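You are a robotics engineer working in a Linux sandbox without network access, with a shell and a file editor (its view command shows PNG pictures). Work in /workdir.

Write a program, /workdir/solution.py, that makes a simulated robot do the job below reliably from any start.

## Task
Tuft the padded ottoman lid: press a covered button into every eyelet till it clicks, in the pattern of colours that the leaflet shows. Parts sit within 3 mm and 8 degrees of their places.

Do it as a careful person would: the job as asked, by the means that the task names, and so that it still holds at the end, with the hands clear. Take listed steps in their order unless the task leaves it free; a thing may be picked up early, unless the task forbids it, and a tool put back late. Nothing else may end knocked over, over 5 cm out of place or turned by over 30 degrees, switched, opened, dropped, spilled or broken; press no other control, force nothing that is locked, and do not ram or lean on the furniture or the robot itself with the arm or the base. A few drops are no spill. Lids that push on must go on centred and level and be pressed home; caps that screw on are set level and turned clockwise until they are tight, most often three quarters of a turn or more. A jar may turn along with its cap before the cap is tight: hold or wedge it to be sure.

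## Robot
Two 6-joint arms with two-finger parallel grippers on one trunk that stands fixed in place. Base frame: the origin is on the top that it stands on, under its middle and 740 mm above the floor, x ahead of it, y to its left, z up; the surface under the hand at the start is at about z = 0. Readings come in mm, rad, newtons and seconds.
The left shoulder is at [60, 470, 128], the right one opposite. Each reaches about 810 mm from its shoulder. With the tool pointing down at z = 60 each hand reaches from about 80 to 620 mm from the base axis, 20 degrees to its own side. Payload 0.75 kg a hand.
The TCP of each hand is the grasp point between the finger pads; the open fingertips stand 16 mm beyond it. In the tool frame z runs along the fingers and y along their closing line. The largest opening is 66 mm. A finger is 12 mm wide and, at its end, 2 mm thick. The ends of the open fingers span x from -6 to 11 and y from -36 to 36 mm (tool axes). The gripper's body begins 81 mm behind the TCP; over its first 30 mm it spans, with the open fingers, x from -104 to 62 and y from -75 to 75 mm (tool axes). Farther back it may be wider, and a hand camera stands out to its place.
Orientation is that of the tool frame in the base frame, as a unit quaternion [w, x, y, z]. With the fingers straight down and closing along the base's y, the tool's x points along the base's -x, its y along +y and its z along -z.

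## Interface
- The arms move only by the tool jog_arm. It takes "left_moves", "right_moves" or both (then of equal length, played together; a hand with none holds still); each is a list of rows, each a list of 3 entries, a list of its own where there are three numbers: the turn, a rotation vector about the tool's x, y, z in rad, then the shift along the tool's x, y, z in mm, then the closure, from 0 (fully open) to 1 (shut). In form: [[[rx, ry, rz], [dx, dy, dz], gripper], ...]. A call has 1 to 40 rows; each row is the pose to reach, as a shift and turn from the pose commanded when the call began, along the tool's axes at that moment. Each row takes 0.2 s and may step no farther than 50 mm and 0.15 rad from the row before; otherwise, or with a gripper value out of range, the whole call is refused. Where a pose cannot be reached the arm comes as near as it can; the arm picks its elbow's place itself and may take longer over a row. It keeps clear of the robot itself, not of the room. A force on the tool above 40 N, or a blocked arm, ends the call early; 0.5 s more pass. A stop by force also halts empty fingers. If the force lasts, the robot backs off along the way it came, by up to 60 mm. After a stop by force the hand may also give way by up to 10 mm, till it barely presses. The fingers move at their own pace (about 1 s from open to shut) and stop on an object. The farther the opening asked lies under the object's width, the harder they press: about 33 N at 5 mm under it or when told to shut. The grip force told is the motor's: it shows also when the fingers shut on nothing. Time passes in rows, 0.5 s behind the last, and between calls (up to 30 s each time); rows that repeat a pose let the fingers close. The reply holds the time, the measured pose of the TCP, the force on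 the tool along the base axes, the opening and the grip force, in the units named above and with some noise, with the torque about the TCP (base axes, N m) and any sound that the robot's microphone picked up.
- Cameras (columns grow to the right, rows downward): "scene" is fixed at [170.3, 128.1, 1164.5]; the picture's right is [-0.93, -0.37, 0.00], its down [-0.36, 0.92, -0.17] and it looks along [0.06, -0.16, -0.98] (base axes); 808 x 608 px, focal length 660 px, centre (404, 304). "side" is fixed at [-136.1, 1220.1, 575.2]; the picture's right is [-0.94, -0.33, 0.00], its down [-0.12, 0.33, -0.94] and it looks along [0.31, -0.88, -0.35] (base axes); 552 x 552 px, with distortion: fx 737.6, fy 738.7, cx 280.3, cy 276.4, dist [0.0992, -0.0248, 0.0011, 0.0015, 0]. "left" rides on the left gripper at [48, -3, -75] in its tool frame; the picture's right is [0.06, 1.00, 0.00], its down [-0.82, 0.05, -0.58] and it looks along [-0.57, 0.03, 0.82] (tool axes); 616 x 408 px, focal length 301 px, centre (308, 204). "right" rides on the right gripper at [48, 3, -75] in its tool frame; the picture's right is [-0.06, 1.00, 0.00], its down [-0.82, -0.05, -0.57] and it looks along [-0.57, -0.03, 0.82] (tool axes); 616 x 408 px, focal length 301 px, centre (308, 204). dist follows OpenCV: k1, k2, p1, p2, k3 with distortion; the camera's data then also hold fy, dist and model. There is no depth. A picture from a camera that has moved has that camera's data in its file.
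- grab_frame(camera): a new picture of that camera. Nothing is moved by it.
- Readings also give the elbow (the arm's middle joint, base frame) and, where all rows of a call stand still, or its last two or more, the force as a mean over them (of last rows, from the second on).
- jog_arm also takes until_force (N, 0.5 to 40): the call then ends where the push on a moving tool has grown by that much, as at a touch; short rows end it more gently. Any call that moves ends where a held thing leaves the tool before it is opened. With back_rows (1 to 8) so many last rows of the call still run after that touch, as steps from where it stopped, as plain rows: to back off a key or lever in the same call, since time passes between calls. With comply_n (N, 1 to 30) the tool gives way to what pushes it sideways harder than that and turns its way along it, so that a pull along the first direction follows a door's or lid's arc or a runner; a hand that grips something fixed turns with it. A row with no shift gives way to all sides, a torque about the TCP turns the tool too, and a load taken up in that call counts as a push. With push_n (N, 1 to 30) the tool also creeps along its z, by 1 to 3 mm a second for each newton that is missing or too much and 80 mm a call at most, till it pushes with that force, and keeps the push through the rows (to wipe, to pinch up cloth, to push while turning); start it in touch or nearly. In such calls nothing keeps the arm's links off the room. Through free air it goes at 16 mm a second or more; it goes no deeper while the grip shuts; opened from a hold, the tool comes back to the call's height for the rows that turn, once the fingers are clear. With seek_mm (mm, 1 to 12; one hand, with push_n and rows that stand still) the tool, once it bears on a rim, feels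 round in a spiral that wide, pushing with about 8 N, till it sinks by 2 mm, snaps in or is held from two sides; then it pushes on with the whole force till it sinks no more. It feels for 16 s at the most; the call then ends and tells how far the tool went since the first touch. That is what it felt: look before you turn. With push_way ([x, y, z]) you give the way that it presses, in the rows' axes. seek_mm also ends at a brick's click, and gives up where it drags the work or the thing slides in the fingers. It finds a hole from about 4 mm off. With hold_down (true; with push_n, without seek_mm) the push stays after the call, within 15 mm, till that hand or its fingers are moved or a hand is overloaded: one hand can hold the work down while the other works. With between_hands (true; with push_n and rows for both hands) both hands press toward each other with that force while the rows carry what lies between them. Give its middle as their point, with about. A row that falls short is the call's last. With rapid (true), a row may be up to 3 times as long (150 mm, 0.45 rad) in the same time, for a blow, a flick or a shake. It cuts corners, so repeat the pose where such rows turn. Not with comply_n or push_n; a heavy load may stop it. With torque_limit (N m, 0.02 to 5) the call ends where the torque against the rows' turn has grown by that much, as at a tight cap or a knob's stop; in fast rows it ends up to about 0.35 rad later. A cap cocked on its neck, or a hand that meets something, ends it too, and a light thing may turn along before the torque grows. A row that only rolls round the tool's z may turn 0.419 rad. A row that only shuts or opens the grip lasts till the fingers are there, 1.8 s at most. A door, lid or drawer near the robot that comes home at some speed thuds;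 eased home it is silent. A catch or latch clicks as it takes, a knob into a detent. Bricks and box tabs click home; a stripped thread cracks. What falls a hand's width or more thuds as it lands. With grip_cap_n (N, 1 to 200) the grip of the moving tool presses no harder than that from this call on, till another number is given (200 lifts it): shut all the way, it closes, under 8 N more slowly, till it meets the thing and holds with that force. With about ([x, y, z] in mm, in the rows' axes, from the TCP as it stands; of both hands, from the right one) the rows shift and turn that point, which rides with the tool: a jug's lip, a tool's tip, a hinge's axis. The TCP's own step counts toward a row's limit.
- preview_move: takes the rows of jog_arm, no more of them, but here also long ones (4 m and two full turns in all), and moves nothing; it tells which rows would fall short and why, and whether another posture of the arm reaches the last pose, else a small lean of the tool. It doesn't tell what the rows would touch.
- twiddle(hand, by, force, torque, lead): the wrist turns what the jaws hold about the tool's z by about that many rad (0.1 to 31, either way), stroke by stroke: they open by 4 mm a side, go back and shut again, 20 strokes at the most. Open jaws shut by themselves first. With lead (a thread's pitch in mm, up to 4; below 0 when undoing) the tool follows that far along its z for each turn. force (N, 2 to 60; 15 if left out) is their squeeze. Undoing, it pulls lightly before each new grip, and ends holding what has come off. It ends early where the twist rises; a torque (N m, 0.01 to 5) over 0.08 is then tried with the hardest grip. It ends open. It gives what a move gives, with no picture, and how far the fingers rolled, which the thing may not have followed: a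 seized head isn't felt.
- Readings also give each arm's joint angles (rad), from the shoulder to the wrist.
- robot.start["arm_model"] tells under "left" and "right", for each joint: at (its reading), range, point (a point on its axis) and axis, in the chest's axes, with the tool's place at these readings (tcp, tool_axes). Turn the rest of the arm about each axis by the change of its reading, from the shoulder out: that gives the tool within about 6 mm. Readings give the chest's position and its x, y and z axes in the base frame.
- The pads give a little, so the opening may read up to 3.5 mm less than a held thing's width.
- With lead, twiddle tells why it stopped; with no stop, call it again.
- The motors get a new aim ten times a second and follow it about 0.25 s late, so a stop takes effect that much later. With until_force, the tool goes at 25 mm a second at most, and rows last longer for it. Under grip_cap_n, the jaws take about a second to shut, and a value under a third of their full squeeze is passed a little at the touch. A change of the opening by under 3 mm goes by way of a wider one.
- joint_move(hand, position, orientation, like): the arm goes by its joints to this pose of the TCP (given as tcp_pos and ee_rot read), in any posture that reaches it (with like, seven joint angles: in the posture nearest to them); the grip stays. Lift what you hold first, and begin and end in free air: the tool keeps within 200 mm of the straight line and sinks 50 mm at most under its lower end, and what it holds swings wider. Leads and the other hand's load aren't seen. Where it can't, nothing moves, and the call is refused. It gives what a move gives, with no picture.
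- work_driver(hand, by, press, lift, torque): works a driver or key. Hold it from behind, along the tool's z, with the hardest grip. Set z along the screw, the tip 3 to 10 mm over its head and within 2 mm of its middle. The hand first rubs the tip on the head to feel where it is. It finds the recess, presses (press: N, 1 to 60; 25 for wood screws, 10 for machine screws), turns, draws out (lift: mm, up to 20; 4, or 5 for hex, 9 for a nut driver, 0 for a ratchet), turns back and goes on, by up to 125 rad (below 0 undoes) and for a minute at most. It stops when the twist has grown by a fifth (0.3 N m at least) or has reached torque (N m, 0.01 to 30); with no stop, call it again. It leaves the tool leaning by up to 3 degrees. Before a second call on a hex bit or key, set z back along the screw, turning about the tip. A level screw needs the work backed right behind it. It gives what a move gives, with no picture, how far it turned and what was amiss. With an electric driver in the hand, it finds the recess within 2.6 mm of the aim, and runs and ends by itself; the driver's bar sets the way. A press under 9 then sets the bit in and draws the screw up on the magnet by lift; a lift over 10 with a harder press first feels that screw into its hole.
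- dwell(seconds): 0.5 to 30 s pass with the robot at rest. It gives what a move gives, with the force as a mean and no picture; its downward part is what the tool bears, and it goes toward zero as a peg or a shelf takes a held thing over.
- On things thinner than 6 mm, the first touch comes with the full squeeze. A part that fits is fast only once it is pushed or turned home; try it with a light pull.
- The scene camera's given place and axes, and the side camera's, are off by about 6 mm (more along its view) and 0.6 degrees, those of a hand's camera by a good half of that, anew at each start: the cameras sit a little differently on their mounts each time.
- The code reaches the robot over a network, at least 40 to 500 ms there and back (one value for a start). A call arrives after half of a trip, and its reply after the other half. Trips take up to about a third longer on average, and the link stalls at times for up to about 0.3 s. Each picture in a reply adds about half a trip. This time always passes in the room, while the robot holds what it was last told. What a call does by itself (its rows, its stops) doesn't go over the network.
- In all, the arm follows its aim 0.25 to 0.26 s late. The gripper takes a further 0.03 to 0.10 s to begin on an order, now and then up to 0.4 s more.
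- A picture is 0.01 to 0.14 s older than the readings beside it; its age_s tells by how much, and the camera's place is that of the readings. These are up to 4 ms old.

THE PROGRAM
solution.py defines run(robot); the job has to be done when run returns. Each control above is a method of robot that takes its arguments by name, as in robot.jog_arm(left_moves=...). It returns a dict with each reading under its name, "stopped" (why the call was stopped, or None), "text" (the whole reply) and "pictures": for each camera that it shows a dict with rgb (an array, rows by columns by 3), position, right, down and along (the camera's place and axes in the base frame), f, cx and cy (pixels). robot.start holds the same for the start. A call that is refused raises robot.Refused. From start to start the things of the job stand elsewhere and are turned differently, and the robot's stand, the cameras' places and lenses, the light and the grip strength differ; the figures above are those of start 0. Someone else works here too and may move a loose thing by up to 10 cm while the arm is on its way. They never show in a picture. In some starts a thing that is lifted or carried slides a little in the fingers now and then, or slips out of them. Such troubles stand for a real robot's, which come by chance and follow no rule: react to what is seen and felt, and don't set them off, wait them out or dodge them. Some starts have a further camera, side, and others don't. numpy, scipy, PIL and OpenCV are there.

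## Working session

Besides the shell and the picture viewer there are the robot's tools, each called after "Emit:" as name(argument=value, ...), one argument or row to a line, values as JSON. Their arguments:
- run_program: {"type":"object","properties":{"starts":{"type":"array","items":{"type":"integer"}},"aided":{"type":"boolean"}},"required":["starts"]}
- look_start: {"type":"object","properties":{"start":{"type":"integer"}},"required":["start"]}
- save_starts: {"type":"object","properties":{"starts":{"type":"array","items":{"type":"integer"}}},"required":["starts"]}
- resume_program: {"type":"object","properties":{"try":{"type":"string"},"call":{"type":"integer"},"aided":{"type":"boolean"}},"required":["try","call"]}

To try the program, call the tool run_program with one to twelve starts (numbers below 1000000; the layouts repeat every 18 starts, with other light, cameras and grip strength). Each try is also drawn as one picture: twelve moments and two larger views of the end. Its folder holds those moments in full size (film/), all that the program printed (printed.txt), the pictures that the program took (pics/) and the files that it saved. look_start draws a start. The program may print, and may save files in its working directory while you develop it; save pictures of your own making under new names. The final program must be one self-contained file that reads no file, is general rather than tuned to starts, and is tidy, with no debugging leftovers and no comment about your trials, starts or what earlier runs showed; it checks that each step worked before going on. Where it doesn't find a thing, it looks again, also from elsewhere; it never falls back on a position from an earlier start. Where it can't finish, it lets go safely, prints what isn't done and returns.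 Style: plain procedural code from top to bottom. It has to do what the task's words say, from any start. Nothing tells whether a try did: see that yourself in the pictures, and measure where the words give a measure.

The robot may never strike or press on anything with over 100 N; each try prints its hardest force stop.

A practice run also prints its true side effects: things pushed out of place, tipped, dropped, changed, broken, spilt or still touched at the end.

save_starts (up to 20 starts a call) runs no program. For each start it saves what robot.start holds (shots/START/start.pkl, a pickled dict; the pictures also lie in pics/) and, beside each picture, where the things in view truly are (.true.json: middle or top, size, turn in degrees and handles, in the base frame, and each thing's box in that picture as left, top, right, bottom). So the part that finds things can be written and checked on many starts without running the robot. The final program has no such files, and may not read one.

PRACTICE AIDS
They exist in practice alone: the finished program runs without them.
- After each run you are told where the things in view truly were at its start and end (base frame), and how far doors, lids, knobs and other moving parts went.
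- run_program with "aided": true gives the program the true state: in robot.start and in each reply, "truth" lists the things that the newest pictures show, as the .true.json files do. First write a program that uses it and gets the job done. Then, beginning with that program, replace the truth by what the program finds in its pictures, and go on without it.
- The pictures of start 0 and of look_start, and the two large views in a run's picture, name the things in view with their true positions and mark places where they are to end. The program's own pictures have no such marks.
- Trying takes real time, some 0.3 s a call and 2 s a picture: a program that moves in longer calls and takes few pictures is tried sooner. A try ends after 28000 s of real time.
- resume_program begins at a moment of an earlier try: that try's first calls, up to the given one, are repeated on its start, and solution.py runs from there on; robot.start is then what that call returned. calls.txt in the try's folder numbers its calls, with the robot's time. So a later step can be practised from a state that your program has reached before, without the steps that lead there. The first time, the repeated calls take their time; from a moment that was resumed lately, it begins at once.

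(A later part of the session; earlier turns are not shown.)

```bash
cd /workdir && cat dev/p3_calib.py dev/p4_leaflet.py
```

```text
# ---------------------------------------------------------------- calibrating on the eyelets

def goldness(rgb):
    return ((rgb[..., 0] + rgb[..., 1]) / 2 - rgb[..., 2]) / (rgb.max(-1) + 15)


def find_rings(view):
    """The middles of the whole, free eyelet rings in a hand's picture; they are gold or glare."""
    rgb = blur(view.rgb, 0.7)
    cloth = cv2.medianBlur(rgb.astype(np.uint8), 91).astype(np.float32)
    lighter = np.log((rgb.mean(-1) + 4) / (cloth.mean(-1) + 4))
    brass = goldness(rgb) - goldness(cloth) + 0.75 * np.maximum(lighter, 0)
    height, width = brass.shape
    found = []
    for level in (0.24, 0.18, 0.31, 0.13):
        mask = (brass > level).astype(np.uint8)
        for outline in cv2.findContours(mask, cv2.RETR_EXTERNAL, cv2.CHAIN_APPROX_NONE)[0]:
            x, y, w, h = cv2.boundingRect(outline)
            if len(outline) < 24 or min(x, y, width - x - w, height - y - h) < 1:
                continue
            rim = at_height(view, outline[:, 0].astype(float), EYELET_Z)[:, :2]
            middle = np.array(cv2.fitEllipse(rim.astype(np.float32))[0])
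            radii = length(rim - middle)
            pixel = project(view, np.r_[middle, EYELET_Z])
            if (abs(radii.mean() / EYELET_RADIUS - 1) < 0.25 and radii.std() < 0.07 * EYELET_RADIUS
                    and all(length(pixel - other) > 5 for other in found)):
                found.append(pixel)
    return np.array(found).reshape(-1, 2)


def match_rings(view, pixels, lid, within):
    """Which eyelets the rings are, allowing a common shift: (eyelets, pixels, shift)."""
    offsets = (at_height(view, pixels, EYELET_Z)[:, None] - placed(EYELETS, lid))[..., :2]
    best, best_score = (np.zeros(0, int), pixels[:0], np.zeros(2)), -np.inf
    for shift in offsets[length(offsets) < within]:
        misses = length(offsets - shift)
        near = misses.min(1) < 0.15 * within + 4
        score = near.sum() - length(shift) / within
        if score > best_score:
            which = misses.argmin(1)[near]
            best, best_score = (which, pixels[near], offsets[near, which].mean(0)), score
    return best


def on_hand(arm, view, errors):
    """The hand's camera in the tool frame."""
    place, axes = mount(arm, errors)
    return SimpleNamespace(f=view.f, middle=view.middle, place=place, axes=axes)


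def find_finger_corners(arm, views):
    """The pixels of the open fingers' tips, which are dark and stay put while the rest moves."""
    grey = np.median([view.rgb.mean(-1) for view in views], 0)
    window = np.stack(np.meshgrid(*[np.arange(-24, 24, 0.25)] * 2), -1)
    seen = []
    for side, expected in zip((-1, 1), project(on_hand(arm, views[0], arm.errors), FINGER_CORNERS)):
        patch = sample(grey, expected + window)
        dark = patch <= np.mean(np.percentile(patch, (5, 70)))
        parts, stats = cv2.connectedComponentsWithStats(dark.astype(np.uint8))[1:3]
        finger = window[parts == 1 + stats[1:, cv2.CC_STAT_AREA].argmax()]
        seen.append(expected + finger[np.argmin(finger @ [side, 1.0])] - [side * 0.6, 0.6])
    return np.array(seen)


def cloth_tint(views, lid):
    """The colour cast of the lid's grey cloth in these views."""
    logs = []
    for view in views:
        pixels = project(view, placed(CLOTH, lid))
        pixels = pixels[np.all((pixels > 5) & (pixels < view.middle * [1.95, 0.65]), 1)]
        logs += list(np.log(colours_at(blur(view.rgb, 2), pixels) + 4))
    return np.median(logs - np.mean(logs, 1, keepdims=True), 0)


def adjust(job, rings, fingers, lid_guess):
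    """Fits both arms' errors and the lid's pose to all sightings; gives the rms in px."""
    spread = np.r_[[0.035] * 6, [0.02] * 6, 2, 2, 3, [0.006] * 3, [3.5] * 3]
    spread = np.r_[spread, spread, 15, 15, 0.03]
    prior = np.r_[np.zeros(42), lid_guess]

    def misses(x):
        left, right, lid = np.split(prior + x * spread, [21, 42])
        errors, eyelets = {"left": left, "right": right}, placed(EYELETS, lid)
        return np.concatenate(
            [project(hand_camera(arm, view, errors[arm.name]), eyelets[which]) - pixels
             for arm, view, which, pixels in rings]
            + [(project(on_hand(arm, view, errors[arm.name]), FINGER_CORNERS) - pixels) / 3
               for arm, view, pixels in fingers]).ravel()

    x = (np.r_[job.arms[0].errors, job.arms[1].errors, job.lid] - prior) / spread
    x = least_squares(lambda x: np.r_[misses(x) / 3, x], x, max_nfev=6).x
    x = least_squares(lambda x: np.r_[2 * np.arcsinh(misses(x)), x], x, max_nfev=12).x
    job.arms[0].errors, job.arms[1].errors, job.lid = np.split(prior + x * spread, [21, 42])
    return np.sqrt(np.mean(np.minimum(misses(x) ** 2, 25)))


# Where on the lid to look (toward the arm's own side), from how far, heading and lean.
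LID_VIEWS = [((-20, 100), 175, 0, -5), ((-20, 90), 250, 55, 5), ((0, 0), 260, 25, 35),
             ((-30, 120), 240, 0, -25), ((-10, 60), 250, -60, 15), ((20, 110), 220, -105, -10),
             ((30, -40), 210, -15, 30)]


def calibrate(job):
    """Looks at the eyelets with both hands, to learn where the hands truly are."""
    rings, fingers, lid_guess = [], [], job.lid
    for arm in job.arms:
        views = []
        for (x, y), distance, heading, lean in LID_VIEWS:
            target = placed(np.array([x, -arm.sign * y, EYELET_Z]), job.lid)
            options = viewpoints(job, arm, target, distance, 18 * DEG)
            view = view_from(job, arm, options,
                             np.abs(options.heading + arm.sign * heading * DEG) / (10 * DEG)
                             + np.abs(options.lean - lean * DEG) / (5 * DEG))
            if view is None:
                continue
            which, pixels, _ = match_rings(view, find_rings(view), job.lid, 35)
            if len(which) >= 2:
                views.append(view)
                rings.append((arm, view, which, pixels))
                adjust(job, rings, fingers, lid_guess)
        park(job, arm)
        if len(views) < 4:
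            return False
        fingers.append((arm, views[0], find_finger_corners(arm, views)))
        arm.tint = cloth_tint([hand_camera(arm, view) for view in views], job.lid)
    return adjust(job, rings, fingers, lid_guess) < 1.5


# ---------------------------------------------------------------- reading the leaflet

PANEL = (-135.0, 70.0)


def colour_of(logs):
    """The name of a log colour that is given relative to the lid's cloth."""
    redness, blueness, _ = tints(logs)
    if max(redness, blueness) > 0.28:
        return "red" if redness > blueness else "blue"
    return "white" if blueness > -0.3 else None


def read_panel(job, view):
    """The colour of each eyelet in the leaflet's drawing from above; None if it is unclear."""
    up, y = np.meshgrid(PANEL[1] + np.arange(-60, 60, 0.5), PANEL[0] + np.arange(-90, 90, 0.5),
                        indexing="ij")
    pixels = project(view, placed(np.moveaxis(on_leaflet(y, up), 0, -1), job.leaflet))
    logs = np.log(cv2.remap(view.rgb, pixels.astype(np.float32), None, cv2.INTER_LINEAR) + 4)
    spot = np.tanh(length(blur(logs, 3) - blur(logs, 10)) / 0.3)
    column, row, scale, slant = grid(np.arange(140, 221, 1.5), np.arange(85, 156, 1.5),
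                                     np.arange(0.53, 0.62, 0.015), np.arange(-2, 3) * 1.5 * DEG)
    drawn = np.vstack([EYELETS, CLOTH]) @ rot_z(slant) * scale[:, None, None]
    cells = drawn[..., 1::-1] + np.c_[column, row][:, None]
    values = sample(spot, cells)
    best = np.argmax(values[:, :len(EYELETS)].mean(1) - values[:, len(EYELETS):].mean(1))
    colours = colours_at(blur(logs, 2), cells[best])
    colours = colours[:len(EYELETS)] - np.median(colours[len(EYELETS):], 0)
    names = [colour_of(colour) for colour in colours]
    if any(name is None or (name == "white" and colour[1] < 0.3) for name, colour in zip(names, colours)):
        return None
    return names


def read_pattern(job):
    """Looks at the leaflet until two views of it agree; gives the colours or None."""
    target = placed(on_leaflet(*PANEL), job.leaflet)
    square = rot_z(job.leaflet[2]) @ [np.cos(LEAFLET_LEAN), 0, -np.sin(LEAFLET_LEAN)]
    readings = []
    for arm in job.arms[::-1]:
        for distance, aside in ((230, 0), (270, 15), (200, -15), (310, -25)):
            options = viewpoints(job, arm, target, distance, 21 * DEG)
            view = view_from(job, arm, options,
                             angle(options.sight, rot_z(aside * DEG) @ square) / (5 * DEG))
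            names = view and read_panel(job, view)
            if names in readings:
                park(job, arm)
                return names
            readings += [names] if names else []
        park(job, arm)
    return None
```

```bash
cd /workdir && cat dev/p5_button.py dev/p6_plan.py
```

```text
# ---------------------------------------------------------------- a button in a hand's picture

# Profiles of head and stem: (distance along the axis, radius).
HEAD = np.array([(UNDERSIDE, 12.0), (4.4, 13.15), (-3.8, 12.95), (-6.0, 9.9), (-8.0, 3.0)])
STEM = np.array([(UNDERSIDE, STEM_RADIUS), (STEM_TIP - 1.3, STEM_RADIUS), (STEM_TIP, 1.8)])
WAYS = np.stack([f(np.arange(0, 360, 6) * DEG) for f in (np.cos, np.sin)], -1)
# The tilts at which a button comes to rest: on its stem, on stem and rim, on its rim, on its dome.
ON_STEM, PROPPED, ON_RIM, ON_DOME = 0.0, 59 * DEG, 97 * DEG, 165 * DEG


def lying_axes():
    """Axes that a loose button may have, and a handicap for those that need a prop."""
    tilts = [(ON_STEM, 0), (PROPPED, 0), (ON_RIM, 0), (ON_DOME, 0)]
    tilts += [(tilt * DEG, 0.1) for tilt in (44, 77, 116, 134, 150)]
    found = [(tilted(tilt, yaw), handicap) for tilt, handicap in tilts
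             for yaw in np.linspace(0, 2 * np.pi, 1 + int(26 * np.sin(tilt)), endpoint=False)]
    return [axis for axis, _ in found], np.array([handicap for _, handicap in found])


def surface(centre, axis, profile):
    circle = WAYS[::2] @ frame(axis).T[:2]
    return (centre + profile[:, :1, None] * axis + profile[:, 1:, None] * circle).reshape(-1, 3)


def resting_height(axis):
    """How high a button's centre is when it just touches the table."""
    return -surface(np.zeros(3), axis, np.vstack([HEAD, STEM]))[:, 2].min()


def beyond(pixels, shape):
    """How far pixels lie outside the convex hull of the pixels `shape`."""
    return (pixels @ WAYS.T - (shape @ WAYS.T).max(0)).max(-1)


def rim_of(shape, spacing):
    """Evenly spaced points on a convex hull, and their outward normals."""
    hull = cv2.convexHull(shape.astype(np.float32))[:, 0].astype(float)
    sides = np.roll(hull, -1, 0) - hull
    ends = np.cumsum(length(sides))
    along = np.arange(0, ends[-1], spacing)
    k = np.searchsorted(ends, along)
    points = hull[k] + sides[k] - unit(sides[k]) * (ends[k] - along)[:, None]
    return points, unit(sides[k]) @ [[0, -1], [1, 0]]


def outlines(view, centre, axis, spacing):
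    """The visible outline, as (points, normals), of the head and of the stem."""
    head, stem = (project(view, surface(centre, axis, profile)) for profile in (HEAD, STEM))
    (head_rim, head_normals), (stem_rim, stem_normals) = rim_of(head, spacing), rim_of(stem, spacing)
    if axis @ (view.place - centre) < UNDERSIDE:
        free, shown = np.full(len(head_rim), True), beyond(stem_rim, head) > 1
    else:
        free, shown = beyond(head_rim, stem) > 1, np.full(len(stem_rim), True)
    return (head_rim[free], head_normals[free]), (stem_rim[shown], stem_normals[shown])


def cropped(view, point, radius):
    """The part of a view round a point; the picture's border is repeated where it ends."""
    corner = np.round(project(view, point)) - radius
    rgb = cv2.warpAffine(view.rgb, np.c_[np.eye(2), -corner], (2 * radius, 2 * radius),
                         borderMode=cv2.BORDER_REPLICATE)
    return SimpleNamespace(**{**vars(view), "rgb": rgb, "middle": view.middle - corner})


def cues(view, colour, scale):
    """How much each pixel looks like a head of that colour, and like brass."""
    logs = np.log(blur(view.rgb, 0.6) + 4) - view.tint
    head = colour_marks(logs, 18 * scale)[colour]
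    return np.clip(head, 0, 1), np.clip((goldness(np.exp(logs)) - 0.2) / 0.2, 0, 1)


def rough_pose(view, looks, centre, axes, handicaps, reach, scale):
    """The best match of a button's outline among these axes and shifts of up to `reach` mm."""
    soft = blur(view.rgb, 0.5 * scale)
    dy, dx = np.gradient(soft, axis=(0, 1)) / (soft.mean(-1, keepdims=True) + 25) * scale
    edges = np.stack([dx * dx, 2 * dx * dy, dy * dy], -1).sum(-2)
    edges /= edges[..., :1] + edges[..., 2:] + 0.01
    head_look, brass_look = blur(looks[0], 0.5 * scale), blur(looks[1], 0.4 * scale)
    shifts = np.round(np.stack(grid(*[np.arange(-reach, reach + 0.1)] * 2), -1) * scale).astype(int)

    def at(picture, points):
        cells = (np.round(points).astype(int) @ [1, len(soft)])[:, None] + shifts @ [1, len(soft)]
        return np.take(picture.reshape(len(soft) ** 2, *picture.shape[2:]), cells, 0, mode="clip")

    def on_edge(points, normals):
        x, y = normals.T
        return np.einsum("psk,pk->s", at(edges, points), np.c_[x * x, x * y, y * y])

    def step(look, points, normals):
        return (at(look, points - 1.3 * scale * normals) - at(look, points + 1.5 * scale * normals)).sum(0)

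    scores = []
    for axis, handicap in zip(axes, handicaps):
        head, stem = outlines(view, centre, axis, 2.5 * scale)
        inner = (head[0][::3] + head[0].mean(0)) / 2
        scores.append((on_edge(*head) + step(head_look, *head)) / len(head[0])
                      + 0.5 * at(head_look, inner).mean(0) - handicap
                      + (step(brass_look, *stem) + 0.3 * on_edge(*stem) - 0.4 * len(stem[0])) / 18)
    k, j = np.unravel_index(np.argmax(scores), np.shape(scores))
    sight = rays(view, project(view, centre) + shifts[j])
    return view.place + sight * length(centre - view.place), axes[k]


def edge_points(view, look, points, normals, reach):
    """Along each normal that has one within reach, the edge at which the look ends."""
    offsets = np.arange(-reach - 2, reach + 2.1, 0.5)
    lines = points[:, None] + normals[:, None] * offsets[:, None]
    colours, offsets = colours_at(view.rgb, lines), offsets[2:-2]
    change = length(colours[:, 4:] - colours[:, :-4])
    fading = sample(look, lines[:, :-4]) - sample(look, lines[:, 4:])
    strength = np.tanh(change / (colours[:, 2:-2].mean(-1) + 25) / 0.5) + fading
    peak = np.argmax(strength * np.exp(-0.4 * (offsets / reach) ** 2), 1)
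    near = change * (np.abs(np.arange(len(offsets)) - peak[:, None]) <= 3)
    weights = np.maximum(near - 0.6 * near.max(1, keepdims=True), 0) + 1e-9
    found = points + normals * (weights @ offsets / weights.sum(1))[:, None]
    return found[strength[np.arange(len(peak)), peak] > 0.2]


def fit_button(view, guess, axes, handicaps, reach, doubt):
    """The button within `reach` mm of the guess and near one of the axes, or None.

    `doubt` tells by how many mm its distance and by how many rad its axis may be off.
    """
    scale = view.f / max((guess.centre - view.place) @ view.axes[:, 2], 50)
    view = cropped(view, guess.centre, int((reach + 32) * scale))
    looks = cues(view, guess.colour, scale)
    centre, axis = rough_pose(view, looks, guess.centre, axes, handicaps, reach, scale)
    sight = frame(unit(centre - view.place))

    def pose(x):
        return centre + sight @ (x[:3] * [3, 3, doubt[0]]), unit(axis + frame(axis)[:, :2] @ x[3:] * doubt[1])

    def misses(x, edges):
        return [beyond(points, project(view, surface(*pose(x), profile))) / scale
                for points, profile in zip(edges, (HEAD, STEM))]

    def softened(x, edges):
        miss = np.concatenate(misses(x, edges)) / 0.3
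        return np.r_[np.sign(miss) * np.sqrt(np.log1p(miss ** 2)), x]

    x = np.zeros(5)
    for within in (1.8, 1.2, 0.8):
        parts = outlines(view, *pose(x), 1.2 * scale)
        edges = [edge_points(view, look, *part, within * scale) for look, part in zip(looks, parts)]
        x = least_squares(softened, x, args=(edges,), max_nfev=10).x
    head = parts[0][0]
    share = np.sum(np.abs(misses(x, edges)[0]) < 0.35) / len(head)
    logs = np.log(np.median(colours_at(view.rgb, (head + head.mean(0)) / 2), 0) + 4) - view.tint
    debug(view=view, edges=edges, share=share, logs=logs, pose=pose(x), rough=(centre, axis), guess=vars(guess).copy())
    if share < 0.5 or colour_of(logs) != guess.colour:
        return None
    return SimpleNamespace(colour=guess.colour, centre=pose(x)[0], axis=pose(x)[1])


# ---------------------------------------------------------------- planning

# A hold is a button's pose in the tool frame. Its slant is the angle from the fingers to the
# stem, toward the camera: the tool leans by as much over the eyelet, and from about 15 degrees
# on the camera sees the stem's tip.
SLANTS = np.arange(-172.5, 180.1, 7.5) * DEG
ROLLS = rot_z(np.arange(0, 360, 15) * DEG)
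# Grips: how far along the fingers the head lies, their opening, and a handicap.
GRIPS = [(12.0, 46.0, 0.0), (12.0, 35.0, 1.0), (14.5, 46.0, 1.5), (14.5, 35.0, 2.5)]
APPROACH, HOVER, INSERTED = 40.0, 14.0, 10.0
DETOUR = 14.0


def slanted_hold(slant, depth):
    return SimpleNamespace(centre=np.array([1.0, 0.0, depth]), axis=tilted(np.pi - slant, 0.0))


def postures(arm, hold, centre, axis):
    """For every roll about its axis, the joint angles that bring a held button to a pose."""
    axes = frame(axis) @ ROLLS @ np.swapaxes(frame(hold.axis), -1, -2)[..., None, :, :]
    return joints_for(arm, centre - axes @ hold.centre, axes)


def working_cost(arm, q, things, gap, least, ample):
    """The cost of postures that must be come down to, with the fingers closing about level."""
    axes = true_pose(arm, q)[1]
    lean, skew = angle(axes[..., 2], -UP), np.abs(axes[..., 2, 1])
    cost = (lean / (45 * DEG)) ** 4 + (skew / 0.3) ** 2 + 0.3 * strain(shifted(arm, q, APPROACH * UP))
    fit = (lean < 58 * DEG) & (skew < 0.52) & np.isfinite(cost)
    cost[~fit] = np.inf
    cost[fit] += pose_cost(arm, q[fit], things, gap, least, ample)
    return cost


def over_eyelet(job, arm, hold, eyelet):
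    """Postures that bring the stem's tip to the mouth of an eyelet, and their cost."""
    q = postures(arm, hold, placed(EYELETS[eyelet], job.lid) + STEM_TIP * UP, -UP)
    return q, working_cost(arm, q, obstacles(job), 40.0, 3.0, 7.0)


def eyelet_costs(job, arm, eyelet):
    """For each slant of the hold, what it costs this arm to fill the eyelet."""
    cost = np.interp(SLANTS / DEG, (-16, 8, 15, 22, 30, 46), (7, 5, 2, 0, 0, 1), np.inf, np.inf)
    fit = np.isfinite(cost)
    cost[fit] += over_eyelet(job, arm, slanted_hold(SLANTS[fit], GRIPS[0][0]), eyelet)[1].min(1)
    return cost


def plan_goal(job, button):
    """The free eyelets of the button's colour, with what taking each costs the other buttons."""
    eyelets = [k for k, colour in enumerate(job.pattern) if colour == button.colour and not job.seated[k]]
    costs = np.array([[eyelet_costs(job, arm, k) for k in eyelets] for arm in job.arms])
    others = np.zeros((0, len(eyelets)))
    for other in job.loose:
        if other.colour == button.colour and other is not button:
            far = np.array([length(other.centre - arm.shoulder) / 600 for arm in job.arms])
            others = np.vstack([others, np.minimum((costs.min(2) + far[:, None] ** 16).min(0), DETOUR)])
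    rests = [np.delete(others, k, 1) for k in range(len(eyelets))]
    extra = np.array([rest[linear_sum_assignment(rest)].sum() for rest in rests])
    extra = 0.7 * (extra - extra.min())
    direct = {arm.name: (cost + extra[:, None]).min(0) for arm, cost in zip(job.arms, costs)}
    return SimpleNamespace(eyelets=eyelets, extra=extra, direct=direct)


def plan_grasp(job, button, goal, arms, grips=GRIPS, least=1.0):
    """The best grasp of a button, counting what is left to do after it; None if there is none."""
    things, plans = obstacles(job, button), []
    for arm, (depth, gap, handicap) in itertools.product(arms, grips):
        q = postures(arm, slanted_hold(SLANTS, depth), button.centre, button.axis)
        onward = np.minimum(goal.direct[arm.name], DETOUR + np.abs(SLANTS - 20 * DEG) / (12 * DEG))
        cost = working_cost(arm, q, things, gap, least, 7.0) + onward[:, None] + handicap
        for name, failed in job.failed_grasps:
            cost += 3.0 * (name == arm.name) * (length(q - failed) < 0.4)
        k, roll = np.unravel_index(cost.argmin(), cost.shape)
        plans.append(SimpleNamespace(cost=cost[k, roll], arm=arm, q=q[k, roll], gap=gap,
                                     hold=slanted_hold(SLANTS[k], depth),
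                                     direct=goal.direct[arm.name][k] == onward[k]))
    best = min(plans, key=lambda plan: plan.cost)
    return best if np.isfinite(best.cost) else None


def free_spots(job, arms):
    """A few places on the open table that these arms reach well."""
    x, y = grid(np.arange(90, 600, 12), np.arange(-420, 421, 12))
    points = np.c_[x, y, np.full(x.shape, 10.0)]
    room = room_at(points, obstacles(job))
    cost = np.where(room < 35, np.inf, np.clip((90 - room) / 30, 0, 2) ** 2)
    for arm in arms:
        cost += (np.maximum(np.abs(length(points - arm.shoulder) - 410) - 70, 0) / 60) ** 2
    spots = []
    while len(spots) < 6 and np.isfinite(cost.min()):
        spots.append((points[cost.argmin()] * [1, 1, 0], cost.min()))
        cost[length(points - spots[-1][0]) < 60] = np.inf
    return spots


def plan_lay_down(job, arm, goal):
    """The posture at which to let the held button go so that the next grasp is the best."""
    taker = min(job.arms, key=lambda a: goal.direct[a.name].min() + 4.0 * (a is not arm))
    things, best, best_cost = obstacles(job), None, np.inf
    for rest, tilts, at_least in ((PROPPED, (56, 68), 0), (ON_RIM, (86, 102), DETOUR),
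                                  (ON_DOME, (155, 175), DETOUR + 6)):
        for (spot, spot_cost), yaw in itertools.product(free_spots(job, (arm, taker)),
                                                        np.arange(0, 360, 22.5) * DEG):
            axes = tilted(np.array(tilts) * DEG, yaw)
            q = np.vstack([postures(arm, arm.held, spot + resting_height(a) * UP, a) for a in axes])
            cost = working_cost(arm, q, things, 44.0, 0.0, 3.0) + 0.5 * spot_cost
            cost += np.repeat(np.abs(np.array(tilts) - rest / DEG) / 10, len(ROLLS))
            if cost.min() + at_least >= best_cost:
                continue
            axis = tilted(rest, yaw)
            lying = SimpleNamespace(centre=spot + resting_height(axis) * UP, axis=axis)
            onward = plan_grasp(job, lying, goal, [taker], GRIPS[:1])
            if onward and cost.min() + onward.cost < best_cost:
                best, best_cost = q[cost.argmin()], cost.min() + onward.cost
                debug(lying=lying, cost=best_cost, onward=onward)
    return best
```

```bash
cd /workdir && cat dev/p7_job.py dev/harness.py dev/tools.py
```

```text
# ---------------------------------------------------------------- handling a button

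def in_world(arm, hold):
    tcp, axes, _ = true_pose(arm, arm.q)
    return tcp + axes @ hold.centre, axes @ hold.axis


def still_held(arm):
    """Whether the fingers stand apart by a button's head; if not, the button is written off."""
    if not 19 < arm.gap < 29:
        arm.held = None
    return arm.held is not None


def inspect(job, arm, button):
    """Looks at a button from above to learn its pose; tells whether it is there."""
    for distance, sight in ((175, -UP), (200, tilted(25 * DEG, bearing(arm, button.centre)))):
        options = viewpoints(job, arm, button.centre, distance)
        view = view_from(job, arm, options, angle(options.sight, sight) / (8 * DEG)
                         + np.abs(options.heading) / (60 * DEG))
        found = view and fit_button(view, button, *lying_axes(), 14, (8.0, 3 * DEG))
        if found:
            button.centre, button.axis = found.centre, found.axis
            if abs(found.centre[2] - resting_height(found.axis)) < 5 and angle(found.axis, -UP) > 30 * DEG:
                button.centre[2] = resting_height(found.axis)
            return True
    return False


def pick(job, button, grasp):
    """Takes the button by its head and lifts it; tells whether it is in the hand."""
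    arm, q = grasp.arm, grasp.q
    closing = true_pose(arm, q)[1][:, 1]
    way = unit(UP - closing * closing[2])
    if not travel(job, arm, shifted(arm, q, APPROACH * way), grasp.gap):
        return False
    found = fit_button(hand_picture(job, arm), button, [button.axis], [0], 9, (3.0, 3 * DEG))
    if found is None:
        return False
    q = shifted(arm, q, found.centre - button.centre)
    if settle(job, arm, shifted(arm, q, 20 * way), 1.2) and descend(job, arm, q, 4.0, 12) < 3.5:
        set_gap(job, arm, 0.0)
        arm.held = grasp.hold
        if not still_held(arm):
            set_gap(job, arm, grasp.gap)
    rise(job, arm, APPROACH, way)
    if still_held(arm):
        job.loose = [b for b in job.loose if b is not button]
        arm.held.colour = button.colour
    return arm.held is not None


def measure_hold(arm, view):
    """Updates the hold from a picture of the hand; tells whether the button was found in it."""
    tcp, axes, _ = true_pose(arm, view.q)
    slant = np.arctan2(arm.held.axis[0], arm.held.axis[2])
    changes = np.arange(-60, 61, 5) * DEG
    guess = SimpleNamespace(colour=arm.held.colour, centre=tcp + axes @ arm.held.centre)
    found = fit_button(view, guess, slanted_hold(slant + changes, 0).axis @ axes.T,
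                       0.3 * np.minimum(np.abs(changes), 0.5), 8, (1.5, 3 * DEG))
    if found:
        arm.held.centre, arm.held.axis = (found.centre - tcp) @ axes, found.axis @ axes
    return found is not None


def upright_at(arm, tip):
    """The posture nearest to the present one that stands the held button with its tip there."""
    axes = true_pose(arm, arm.q)[1]
    axes = Rotation.align_vectors(-UP, axes @ arm.held.axis)[0].as_matrix() @ axes
    return joints_for(arm, tip + STEM_TIP * UP - axes @ arm.held.centre, axes)


def hover(job, arm, goal):
    """Carries the button to above the best eyelet; gives (eyelet, where its mouth is seen) or None."""
    for _ in range(4):
        options = [over_eyelet(job, arm, arm.held, k) for k in goal.eyelets]
        costs = np.array([cost + extra + 0.3 * length(q - arm.q)
                          for (q, cost), extra in zip(options, goal.extra)])
        k, roll = np.unravel_index(costs.argmin(), costs.shape)
        if not np.isfinite(costs[k, roll]):
            return None
        eyelet = goal.eyelets[k]
        arrived = travel(job, arm, shifted(arm, options[k][0][roll], HOVER * UP))
        if not (still_held(arm) and arrived):
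            return None
        view = hand_picture(job, arm)
        if not measure_hold(arm, view):
            return None
        centre, axis = in_world(arm, arm.held)
        mouth = placed(EYELETS[eyelet], job.lid)
        if angle(axis, -UP) > 10 * DEG or length(centre + STEM_TIP * axis - mouth - HOVER * UP) > 7:
            continue
        which, pixels, _ = match_rings(view, find_rings(view), job.lid, 10)
        debug(which=which, pixels=pixels, eyelet=eyelet, mouth=mouth)
        if eyelet in which:
            return eyelet, at_height(view, pixels[which == eyelet][0], EYELET_Z)
        park(job, arm)
        survey(job)
    return None


def insert(job, arm, goal):
    """Sets the held button's stem into an eyelet and lets go; gives (eyelet, mouth) or None."""
    for nudge in (0.0, 2.5, -2.5):
        target = hover(job, arm, goal)
        if target is None:
            return None
        eyelet, mouth = target
        ahead = unit((mouth - true_pose(arm, arm.q)[0] - true_pose(arm, arm.q)[1] @ CAMERA_PLACE[arm.name]) * [1, 1, 0])
        q = upright_at(arm, mouth + nudge * ahead)
        if not settle(job, arm, shifted(arm, q, 5 * UP), 0.7):
            return None
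        left = descend(job, arm, shifted(arm, q, -INSERTED * UP), 2.5, 12)
        debug(left=left)
        if not still_held(arm):
            rise(job, arm, APPROACH)
            return None
        if left < 4.0:
            let_go(job, arm, 28.0)
            return target
        rise(job, arm, HOVER)
    return None


def let_go(job, arm, height):
    set_gap(job, arm, 40.0)
    arm.held = None
    rise(job, arm, height)


def press(job, arm, mouth, colour):
    """Presses the button that stands in an eyelet with the shut fingers; tells whether it clicked."""
    guess = SimpleNamespace(colour=colour, centre=mouth + UNDERSIDE * UP)
    found = fit_button(hand_picture(job, arm), guess, [-UP], [0], 7, (3.0, 3 * DEG))
    if found is None or length((found.centre - mouth)[:2]) > 7:
        return job.clicked
    set_gap(job, arm, 0.0)
    axes = true_pose(arm, arm.q)[1]
    lowest = np.array([2 - 6 * np.clip(axes[2, 0] / 0.1, -1, 1), 0.0, 15.5])
    top = mouth + (UNDERSIDE - HEAD[-1, 0]) * UP
    q = joints_for(arm, top - axes @ lowest, axes)
    settle(job, arm, shifted(arm, q, 9 * UP), 2.0)
    for depth, force in ((8, 16), (14, 20), (20, 20)):
        if not job.clicked:
            left = descend(job, arm, shifted(arm, q, -depth * UP), 2.5, force)
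            debug(pressed=left - depth, clicked=job.clicked)
    rise(job, arm, APPROACH)
    return job.clicked


def lay_down(job, arm, goal, fallback):
    """Lays the held button on the table, the better to be taken again."""
    q = plan_lay_down(job, arm, goal)
    q = fallback if q is None else q
    if travel(job, arm, shifted(arm, q, 30 * UP)) and still_held(arm):
        measure_hold(arm, hand_picture(job, arm))
        centre, axis = in_world(arm, arm.held)
        if q is not fallback:
            q = shifted(arm, arm.q, (resting_height(axis) - centre[2]) * UP)
        descend(job, arm, q, 3.0, 12)
        let_go(job, arm, APPROACH)


def work_on(job, button):
    """One turn with a button: it is pressed into an eyelet, or laid down for a better grasp."""
    goal = plan_goal(job, button)
    grasp = plan_grasp(job, button, goal, job.arms, GRIPS[:2])
    arm = grasp.arm if grasp else min(job.arms, key=lambda a: length(button.centre - a.shoulder))
    if not inspect(job, arm, button):
        job.empty_places.append(button.centre)
        return
    grasp = plan_grasp(job, button, goal, job.arms) or plan_grasp(job, button, goal, job.arms, least=-3.0)
    debug(button=vars(button).copy(), grasp=grasp, goal=goal)
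    if grasp and grasp.arm is not arm:
        park(job, arm)
    if not (grasp and pick(job, button, grasp)):
        job.hard_places.append(button.centre)
        job.failed_grasps += [(grasp.arm.name, grasp.q)] if grasp else []
        return
    arm, job.clicked = grasp.arm, False
    target = insert(job, arm, goal) if grasp.direct else None
    if target:
        job.seated[target[0]] = press(job, arm, target[1], button.colour)
    elif arm.held:
        lay_down(job, arm, goal, grasp.q)


# ---------------------------------------------------------------- the job

def next_button(job):
    """The leaflet goes colour by colour from the fewest to the most; awkward buttons wait."""
    def rank(button):
        setbacks = sum(length(button.centre - place) < 15 for place in job.hard_places)
        crowding = sum(length(button.centre - other.centre) < 45 for other in job.loose)
        return setbacks // 2, job.pattern.count(button.colour), button.colour, crowding, -button.score

    return min(job.loose, key=rank, default=None)


def look_round(job):
    """Parks both hands and surveys the table, more than once if need be."""
    for _ in range(3):
        for arm in job.arms:
            park(job, arm)
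        view = survey(job)
        if view:
            return view
    return None


def run(robot):
    job = SimpleNamespace(
        robot=robot, arms=[new_arm("left"), new_arm("right")], aim_lost={"left", "right"},
        scene=None, lid=None, pattern=None, loose=[], seated=np.zeros(len(EYELETS), bool),
        clicked=False, empty_places=[], hard_places=[], failed_grasps=[])
    take_readings(job, robot.start)
    for arm in job.arms:
        arm.aim = read_pose(robot.start, arm)

    view = look_round(job)
    if view is None:
        print("Not done: the lid and its leaflet were not found.")
        return
    seen_lid = job.lid
    if not calibrate(job):
        print("Not done: the hands' cameras did not find the eyelets.")
        return
    true_scene_camera(job, view, seen_lid)
    look_round(job)
    job.pattern = read_pattern(job)
    if job.pattern is None:
        print("Not done: the leaflet could not be read.")
        return
    debug(job=job)

    for _ in range(45):
        look_round(job)
        button = next_button(job)
        if button is None:
            break
        work_on(job, button)
    look_round(job)
    print("seated", job.seated.sum())


# ================================================================ dev harness
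import pickle, time, traceback, sys, copy
np.set_printoptions(precision=1, suppress=True, linewidth=170)
LOG = []; SPY = []; TEXT = []
def pack(rgb): return cv2.imencode('.png', np.asarray(rgb).astype(np.uint8)[..., ::-1])[1].tobytes()
def plain(x):
    if isinstance(x, SimpleNamespace): return SimpleNamespace(**{k: (v.astype(np.uint8) if k == 'rgb' else plain(v)) for k, v in vars(x).items() if k != 'robot'})
    if isinstance(x, (list, tuple)): return [plain(v) for v in x]
    return copy.deepcopy(x)
def note(tag, **kw):
    LOG.append(('note', dict(tag=tag, n=SPY[0].n, t=SPY[0].t, **{k: plain(v) for k, v in kw.items()})))
def debug(**kw):
    f = sys._getframe(1); note(f.f_code.co_name, caller=f.f_back.f_code.co_name, **kw)
def say(*a): TEXT.append('%4d %4.0f ' % (SPY[0].n, SPY[0].t) + ' '.join(str(x) for x in a))
class Spy:
    def __init__(self, robot):
        self.r = robot; self.start = robot.start; self.Refused = robot.Refused; self.truth = {}; self.t = 0; self.n = 0; SPY.append(self)
        self.keep('start', {}, robot.start)
    def keep(self, name, kw, r):
        d = {k: v for k, v in r.items() if k != 'pictures'}
        d['kw'] = kw; d['n'] = self.n
        d['pictures'] = {c: {**{k: v for k, v in p.items() if k != 'rgb'}, 'png': pack(p['rgb'])} for c, p in (r.get('pictures') or {}).items()}
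        self.t = r.get('time_s', self.t)
        LOG.append((name, d))
        if name in ('jog_arm', 'joint_move'):
            odd = [l for l in r['text'].split('\n') if not l.startswith(('left_', 'right_', 'time_s', 'chest', 'left joints', 'right joints', 'heard: snap'))]
            if odd: say('   !!', sys._getframe(4).f_code.co_name, sys._getframe(5).f_code.co_name, ' | '.join(odd)[:150])
    def __getattr__(self, name):
        def f(**kw):
            r = getattr(self.r, name)(**kw); self.n += 1; self.keep(name, kw, r); return r
        return f
_move = move
def move(job, arm, stops, *a, **kw):
    q0 = arm.q; c0 = inverse(arm, *arm.aim); trim = arm.trim
    r = _move(job, arm, stops, *a, **kw)
    note('move', arm=arm.name, q0=q0, c0=c0, stops=np.array(stops), cmd=inverse(arm, *arm.aim), q=arm.q, stopped=not r, kw=kw, trim=trim, caller=sys._getframe(1).f_code.co_name)
    return r
_hand_picture = hand_picture
def hand_picture(job, arm):
    v = _hand_picture(job, arm)
    note('view', arm=arm.name, index=len(LOG) - 1, errors=arm.errors, lid=np.array(job.lid), caller=sys._getframe(1).f_code.co_name, held=arm.held, **{k: x for k, x in vars(v).items() if k != 'rgb'})
    return v
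def traced(name, show):
    f = globals()[name]
    def g(*a, **k):
        t = time.process_time(); r = f(*a, **k)
        s = show(r, *a)
        if s is not None: say(name, s)
        return r
    globals()[name] = g
def tilt_of(b): return '%s %s t%.0f y%.0f' % (b.colour, b.centre, angle(b.axis, -UP) / DEG, np.arctan2(b.axis[1], b.axis[0]) / DEG)
def slant_of(h): return h and '%s s%.0f y%.2f' % (h.centre, np.arctan2(h.axis[0], h.axis[2]) / DEG, h.axis[1])
traced('inspect', lambda r, job, arm, b: '%s %s %s' % (r, arm.name, tilt_of(b)))
traced('pick', lambda r, job, b, g: '%s %s %s gap %.0f cost %.1f direct %s -> %.1f' % (r, g.arm.name, slant_of(g.hold), g.gap, g.cost, g.direct, g.arm.gap))
traced('measure_hold', lambda r, arm, v: '%s %s' % (r, slant_of(arm.held)))
traced('hover', lambda r, job, arm, goal: r and '%d %s' % (r[0], r[1] - placed(EYELETS[r[0]], job.lid)) or 'None')
traced('descend', lambda r, job, arm, q, *a: '%.1f %s' % (r, (true_pose(arm, arm.q)[0] - true_pose(arm, q)[0])[:2]))
traced('press', lambda r, *a: str(r))
traced('travel', lambda r, *a: None if r else 'False')
traced('plan_lay_down', lambda r, *a: str(r is not None))
traced('read_pattern', lambda r, *a: str(r and ''.join(c[0] for c in r)))
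traced('calibrate', lambda r, job: '%s %s' % (r, job.lid * [1, 1, 1 / DEG]))
_survey = survey
def survey(job):
    r = _survey(job); note('survey', job=job, ok=r is not None); return r
_work_on = work_on
def work_on(job, button):
    say('---- work_on', button.colour, button.centre, 'score %.2f' % button.score, 'loose', len(job.loose), 'seated', job.seated.sum())
    return _work_on(job, button)
_run = run
def run(robot):
    spy = Spy(robot); t = time.time()
    try: _run(spy)
    except Exception: traceback.print_exc()
    pickle.dump(LOG, open('log.pkl', 'wb'))
    open('trace.txt', 'w').write('\n'.join(TEXT) + '\n')
    print('t %.0f real %.0f turns %d fails' % (spy.t, time.time() - t, sum('work_on' in l[:25] for l in TEXT)), [l[:40] for l in TEXT if 'False' in l[:32] or 'None' in l[:32]][:12])
import pickle, glob, json, sys, time, cv2, numpy as np
from types import SimpleNamespace
sys.path.insert(0, '/workdir/dev')
from view import sheet
np.set_printoptions(precision=2, suppress=True, linewidth=170)
def load(run):
    return pickle.load(open(glob.glob(f'/workdir/runs/{run}/log.pkl')[0], 'rb'))
def rgb_of(p): return cv2.imdecode(np.frombuffer(p['png'], np.uint8), 1)[..., ::-1].astype(np.float32)
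def as_view(p):
    l, _, r = np.linalg.svd(np.array([p[k] for k in ("right", "down", "along")]).T)
    return SimpleNamespace(rgb=rgb_of(p) if 'png' in p else np.asarray(p['rgb'], np.float32), f=p['f'], middle=np.array([p['cx'], p['cy']]), place=np.array(p['position'], float), axes=l @ r)
def scenes(L): return [as_view(d['pictures']['scene']) for n, d in L if n == 'grab_frame' and 'scene' in d['pictures']]
def views(L):
    out = []
    for i, (n, d) in enumerate(L):
        if n == 'note' and d['tag'] == 'view':
            v = SimpleNamespace(**d); v.rgb = rgb_of(L[d['index']][1]['pictures'][d['arm']]); v.at = i; v.call = L[d['index']][1]['n']; out.append(v)
    return out
def truth0(k):
    T = {}
    for f in glob.glob(f'/workdir/shots/{k % 18}/pics/*.true.json'):
        for t in json.load(open(f))['things']: T[(t['name'], tuple(t['centre']))] = t
    return list(T.values())
def u8(x): return np.clip(x, 0, 255).astype(np.uint8)
def src(*parts): return ''.join(open(f'/workdir/dev/{p}.py').read() for p in parts)
def notes(L, tag=None, caller=None):
    return [SimpleNamespace(at=i, **d) for i, (n, d) in enumerate(L) if n == 'note' and (tag is None or d['tag'] == tag) and (caller is None or d.get('caller') == caller)]
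PARTS = ('p1_base', 'p2_scene', 'p3_calib', 'p4_leaflet', 'p5_button', 'p6_plan', 'p7_job')
DBG = {}
def debug(**k): DBG.update(k)
def zoom(v, p, half=60, z=3, gamma=1.0):
    M = np.array([[z, 0, z * (half - p[0])], [0, z, z * (half - p[1])]], float)
    im = cv2.warpAffine(v.rgb.astype(np.float32), M, (int(2 * half * z), int(2 * half * z)), flags=cv2.INTER_CUBIC)
    im = u8(255 * (np.maximum(im, 0) / 255) ** gamma).copy()
    def dots(P, col, r=1):
        for q in np.reshape(P, (-1, 2)): cv2.circle(im, tuple(np.round(M @ np.r_[q, 1]).astype(int).tolist()), r, col, -1)
    return im, dots
```

```bash
cd /workdir && cat tmp/v4.py tmp/v2.py tmp/v1.py tmp/v3.py && cat runs/010_start3/trace.txt && python3 tmp/v4.py 010_start3
```

```text
import sys; sys.path.insert(0,'/workdir/dev')
from tools import *
exec(src(*PARTS))
L=load(sys.argv[1]); S=scenes(L)
for s,v in zip(notes(L,'survey'),S):
    if s.job.scene is not None: v.place,v.axes=s.job.scene
    logs,_=top_map(v); print(s.n,s.job.lid*[1,1,1/DEG],find_lid(v,logs)*[1,1,1/DEG],s.job.leaflet*[1,1,1/DEG])
for m in notes(L,'move'):
    if m.n in (49,61):
        a=new_arm(m.arm); a.errors=views(L)[-1].errors if 0 else [v for v in notes(L,'view') if v.arm==m.arm][-1].errors
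        q=m.stops[-1]; P,r=arm_spheres(a,q,46); room=room_at(P,([],ROBOT_POSTS))-r; k=np.argsort(room)[:4]
        print(m.n,q,true_pose(a,q)[0],room[k],P[k],hand_spheres(46)[np.minimum(k,len(hand_spheres(46))-1)])
import sys; sys.path.insert(0,'/workdir/dev')
from tools import *
exec(src(*PARTS))
L=load(sys.argv[1]); V=views(L)
lid=[t for t in L[0][1]['truth'] if 'lid' in t['name']][0]; tl=[*lid['centre'][:2],((lid['yaw']+180)%180-90)*DEG]
F=notes(L,'fit_button','measure_hold')
for a,b in zip(map(int,sys.argv[2::2]),map(int,sys.argv[3::2])):
  for i,(n,d) in enumerate(L):
    if n=='jog_arm' and a<=d['n']<=b:
        v=[v for v in V if v.at<i][-1]; arm=new_arm(v.arm); arm.errors=v.errors
        f=[f for f in F if f.at<i][-1]; vf=[v for v in V if v.at<f.at][-1]; tcp,R,_=true_pose(arm,vf.q); hold=SimpleNamespace(centre=(f.pose[0]-tcp)@R,axis=f.pose[1]@R)
        arm.q=inverse(arm,*read_pose(d,arm)); c,ax=in_world(arm,hold)
        T=[t for t in d.get('truth',[]) if t['name']=='covered button']; t=min(T,key=lambda t:length(c-t['centre']))
        m=[x for x in L[i+1:i+3] if x[0]=='note' and x[1]['tag']=='move']
        print(d['n'],m[0][1]['caller'] if m else 'gap','mid',seen_from(c+6.7*ax,v.lid).round(1),'t%.0f'%(angle(ax,-UP)/DEG),'true',seen_from(np.array(t['centre'],float),tl),t['tilt'],'F',d[v.arm+'_wrist_force'],'gap',d[v.arm+'_finger_gap'], 'goal-q',(forward(arm,m[0][1]['stops'][-1])[0]-forward(arm,arm.q)[0]).round(1) if m else '', 'snap'*('snap' in d['text']))
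  print()
import sys; sys.path.insert(0,'/workdir/dev')
from tools import *
exec(src(*PARTS))
L=load(sys.argv[1]); V=views(L); F=notes(L,'fit_button','measure_hold')
want=list(map(int,sys.argv[2:]))
ims=[];lab=[]
for f in F:
    if want and f.n not in want: continue
    v=[v for v in V if v.at<f.at][-1]; c,ax=f.pose
    im,dots=zoom(v,project(v,c+25*ax),80,2.5)
    for part in outlines(v,c,ax,3): dots(part[0],(0,255,0))
    for e in placed(EYELETS,v.lid):
        if (e-v.place)@v.axes[:,2]>30: dots(project(v,e+9*np.c_[WAYS,0*WAYS[:,0]][::3]),(0,255,255))
    ims.append(im); lab.append('%d %.2f'%(f.n,f.share))
    T=[t for t in L[v.index][1].get('truth',[]) if t['name']=='covered button']
    lid=[t for t in L[0][1].get('truth',[]) if 'lid' in t['name']]
    if T:
        t=min(T,key=lambda t:length(c-t['centre'])); lid=lid[0]
        print(f.n,'est in lid',seen_from(c+6.7*ax,v.lid),'tilt %.0f'%(angle(ax,-UP)/DEG),'true',seen_from(np.array(t['centre'],float),[*lid['centre'][:2],((lid['yaw']+180)%180-90)*DEG]),t['tilt'])
sheet(ims,4,'tmp/m0.png',1,lab)
import sys; sys.path.insert(0,'/workdir/dev')
from tools import *
exec(src(*PARTS))
L=load(sys.argv[1]); V=views(L); F=notes(L,'fit_button','measure_hold')
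ims=[]
for v in V:
    if v.caller=='view_from' and v.n>38: continue
    if v.caller not in('hover','view_from'): continue
    t=time.time(); R=find_rings(v); w,p,s=match_rings(v,R,v.lid,35 if v.caller=='view_from' else 10)
    out=''
    if v.caller=='hover' and len(w)>=3:
        P=placed(EYELETS,v.lid)[w]
        def cam(x): return SimpleNamespace(f=v.f,middle=v.middle,place=v.place+x[:3],axes=turn(x[3:]/200)@v.axes)
        r=least_squares(lambda x:np.r_[(project(cam(x),P)-p).ravel()/.3,x/[5,5,5,2,2,2]],np.zeros(6)); c=cam(r.x)
        f=[f for f in F if f.at>v.at][0]; m=c.place+c.axes@((f.pose[0]+6.7*f.pose[1]-v.place)@v.axes)
        T=[t for t in L[v.index][1].get('truth',[]) if t['name']=='covered button']; t=min(T,key=lambda t:length(m-t['centre']))
        out='pnp',r.x[:3],(r.x[3:]/200/DEG).round(2),'rms %.2f'%(.3*r.fun[:-6].std()),'mid',seen_from(m,v.lid),'true z',t['centre'][2]
    print(v.n,v.arm[0],v.caller,len(R),len(w),s,*out)
    im=u8(v.rgb).copy()
    for q in R: cv2.drawMarker(im,tuple(np.round(q).astype(int).tolist()),(0,255,0),0,10)
    if v.n in (65,117,188,160,5,25): ims.append(im)
sheet(ims,3,'tmp/m0.png',0.8)
  38  100 calibrate True [383.   24.7  -0.2]
  44  120 read_pattern wbbwrwrwrwbbw
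  45  120 ---- work_on red [ 108. -334.   22.] score 0.83 loose 13 seated 0
  48  128 inspect True right red [ 108.7 -334.    19.8] t0 y-6
  49  133    !! move travel right hand out of reach, approached as far as the arm can: row 18 (row 18: the arm would meet the robot's body; short by 2.0 mm and 0.105 rad)
  49  133 travel False
  49  133 pick False right [ 1.  0. 12.] s23 y0.00 gap 46 cost 0.7 direct True -> 46.0
  54  144 ---- work_on red [ 108. -334.   22.] score 0.83 loose 13 seated 0
  57  151 inspect True right red [ 108.5 -333.9   20. ] t0 y-1
  61  161    !! move descend right hand out of reach, approached as far as the arm can: row 7 (row 7: the arm would meet the robot's body; short by 3.0 mm and 0.0 rad)
  61  161 descend 3.2 [-0.6  0.6]
  63  164 pick True right [ 1.  0. 12.] s23 y0.00 gap 46 cost 1.1 direct True -> 24.1
  65  168 measure_hold True [ 1.1 -0.2 12.9] s22 y-0.02
  70  182 measure_hold True [ 1.  -0.2 13.1] s22 y-0.02
  74  194 measure_hold True [ 0.9 -0.2 13.3] s21 y-0.02
  78  207 measure_hold True [ 0.9 -0.2 13.3] s21 y-0.02
  78  207 hover 4 [-2.  -0.9  0. ]
  83  214 descend 4.7 [1.9 1. ]
  86  216 measure_hold True [ 0.9 -0.2 13.3] s21 y-0.02
  90  229 measure_hold True [ 0.9 -0.2 13.2] s21 y-0.02
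  90  229 hover 4 [-1.6 -0.8  0. ]
  95  236 descend 3.6 [1.1 0.5]
 102  245    !! move descend stopped in row 8 (right hand): the force on the tool changed by as much as was asked; the commanded pose now lies on the row's line, as far along as t
 102  245 descend 7.7 [ 1.  -0.6]
 103  246 press True
 106  252 ---- work_on red [168.   6.  22.] score 0.82 loose 12 seated 1
 109  262 inspect True right red [169.6   7.6  24. ] t0 y-153
 113  269 descend -1.1 [0.4 0. ]
 115  272 pick True right [ 1.  0. 12.] s23 y0.00 gap 46 cost 0.2 direct True -> 24.5
 117  275 measure_hold True [-0.6 -0.4 10. ] s22 y0.01
 117  275 hover 6 [ 1.2 -4.   0. ]
 122  282 descend 7.3 [1.7 2.8]
 125  285 measure_hold True [-1.1 -0.4 10.3] s28 y0.02
 131  302 measure_hold True [-1.  -0.3 10. ] s28 y0.01
 131  302 hover 6 [ 0.8 -3.8  0. ]
 136  309 descend 10.0 [1.5 3.5]
 139  311 measure_hold True [-1.5 -0.3 10. ] s35 y0.01
 139  311 hover 6 [ 1.4 -3.8  0. ]
 141  316 descend 4.1 [0.5 1.6]
 142  317 plan_lay_down True
 144  326 measure_hold True [-1.  -0.3  9.5] s31 y0.02
 145  329 descend 0.1 [-0.2 -0.2]
 149  336 ---- work_on red [ 414. -420.   22.] score 0.93 loose 12 seated 1
 151  342 inspect True right red [ 414.7 -421.7   13.6] t60 y179
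 156  349 descend -0.8 [ 0.2 -1. ]
 158  352 pick True right [ 1.  0. 12.] s30 y0.00 gap 46 cost 0.4 direct True -> 24.6
 160  357 measure_hold True [ 1.8 -0.3  9.7] s29 y-0.00
 160  357 hover 6 [ 0.9 -4.6  0. ]
 165  364 descend 1.8 [0.2 0.5]
 172  373 descend 9.7 [0.9 3.6]
 173  374 press True
 176  382 ---- work_on red [236.  14.  22.] score 0.65 loose 11 seated 2
 179  392 inspect True left red [235.4  13.4  19.6] t0 y-172
 184  400 descend -0.2 [-1.2  1.5]
 186  403 pick True left [ 1.  0. 12.] s23 y0.00 gap 46 cost 0.3 direct True -> 24.4
 188  406 measure_hold True [-1.6  0.  11.7] s20 y0.02
 192  421 measure_hold True [-1.5  0.1 11.5] s21 y0.02
 196  437 measure_hold True [-1.5  0.  11.4] s21 y0.05
5 [392.13  24.15  -0.02] [392.13  24.15  -0.02] [531.7   -2.4    0.41]
39 [382.99  24.66  -0.22] [383.45  29.25  -0.17] [521.87   2.4    0.35]
45 [382.99  24.66  -0.22] [383.45  29.25  -0.09] [522.45   2.4    0.2 ]
54 [382.99  24.66  -0.22] [383.45  29.25  -0.17] [522.06   2.02   0.35]
68 [382.99  24.66  -0.22] [383.45  29.25  -0.09] [522.06   2.4    0.35]
72 [382.99  24.66  -0.22] [383.45  29.25  -0.09] [521.87   2.4    0.35]
76 [382.99  24.66  -0.22] [383.45  29.25  -0.17] [522.45   2.98   0.2 ]
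88 [382.99  24.66  -0.22] [383.45  29.25  -0.02] [521.87   2.59   0.3 ]
106 [382.33  29.25  -0.73] [382.33  29.25  -0.73] [521.9    2.4    0.35]
128 [382.33  29.25  -0.73] [382.33  29.25  -0.73] [521.9    2.4    0.35]
149 [382.33  29.25  -0.73] [382.33  29.25  -0.73] [521.9    2.4    0.35]
176 [382.33  29.25  -0.73] [380.2   27.12  -0.73] [521.98   2.4    0.37]
190 [382.33  29.25  -0.73] [381.88  29.25  -0.68] [521.84   2.02   0.45]
194 [382.33  29.25  -0.73] [380.2   27.12  -0.73] [521.98   2.4    0.35]
49 [ 0.78 -0.41  2.58  0.3   1.24 -2.41] [ 112.32 -334.33   71.29] [11.96 19.12 31.13 32.39] [[ 111.28 -412.62  146.27]
 [ 122.55 -413.75  174.05]
 [  99.96 -379.36  104.7 ]
 [ 100.28 -382.87  117.39]] [[ -22.     78.    -72.      7.  ]
 [ -22.     78.   -102.      7.  ]
 [ -19.83   46.04  -28.      3.93]
 [ -24.     49.5   -40.      5.  ]]
61 [ 1.68 -0.29  2.66 -0.38  1.05  2.45] [ 107.7  -332.93   32.58] [ 8.59 11.08 11.22 11.46] [[  61.64 -396.43  107.4 ]
 [  96.29 -359.08   24.24]
 [  82.22 -354.65   25.83]
 [ 102.17 -362.56   27.08]] [[-22.   -78.   -72.     7.  ]
 [  0.   -28.33   9.     0.62]
 [ 12.65 -31.67   2.     1.25]
 [ -7.4  -28.33   9.     0.62]]
```

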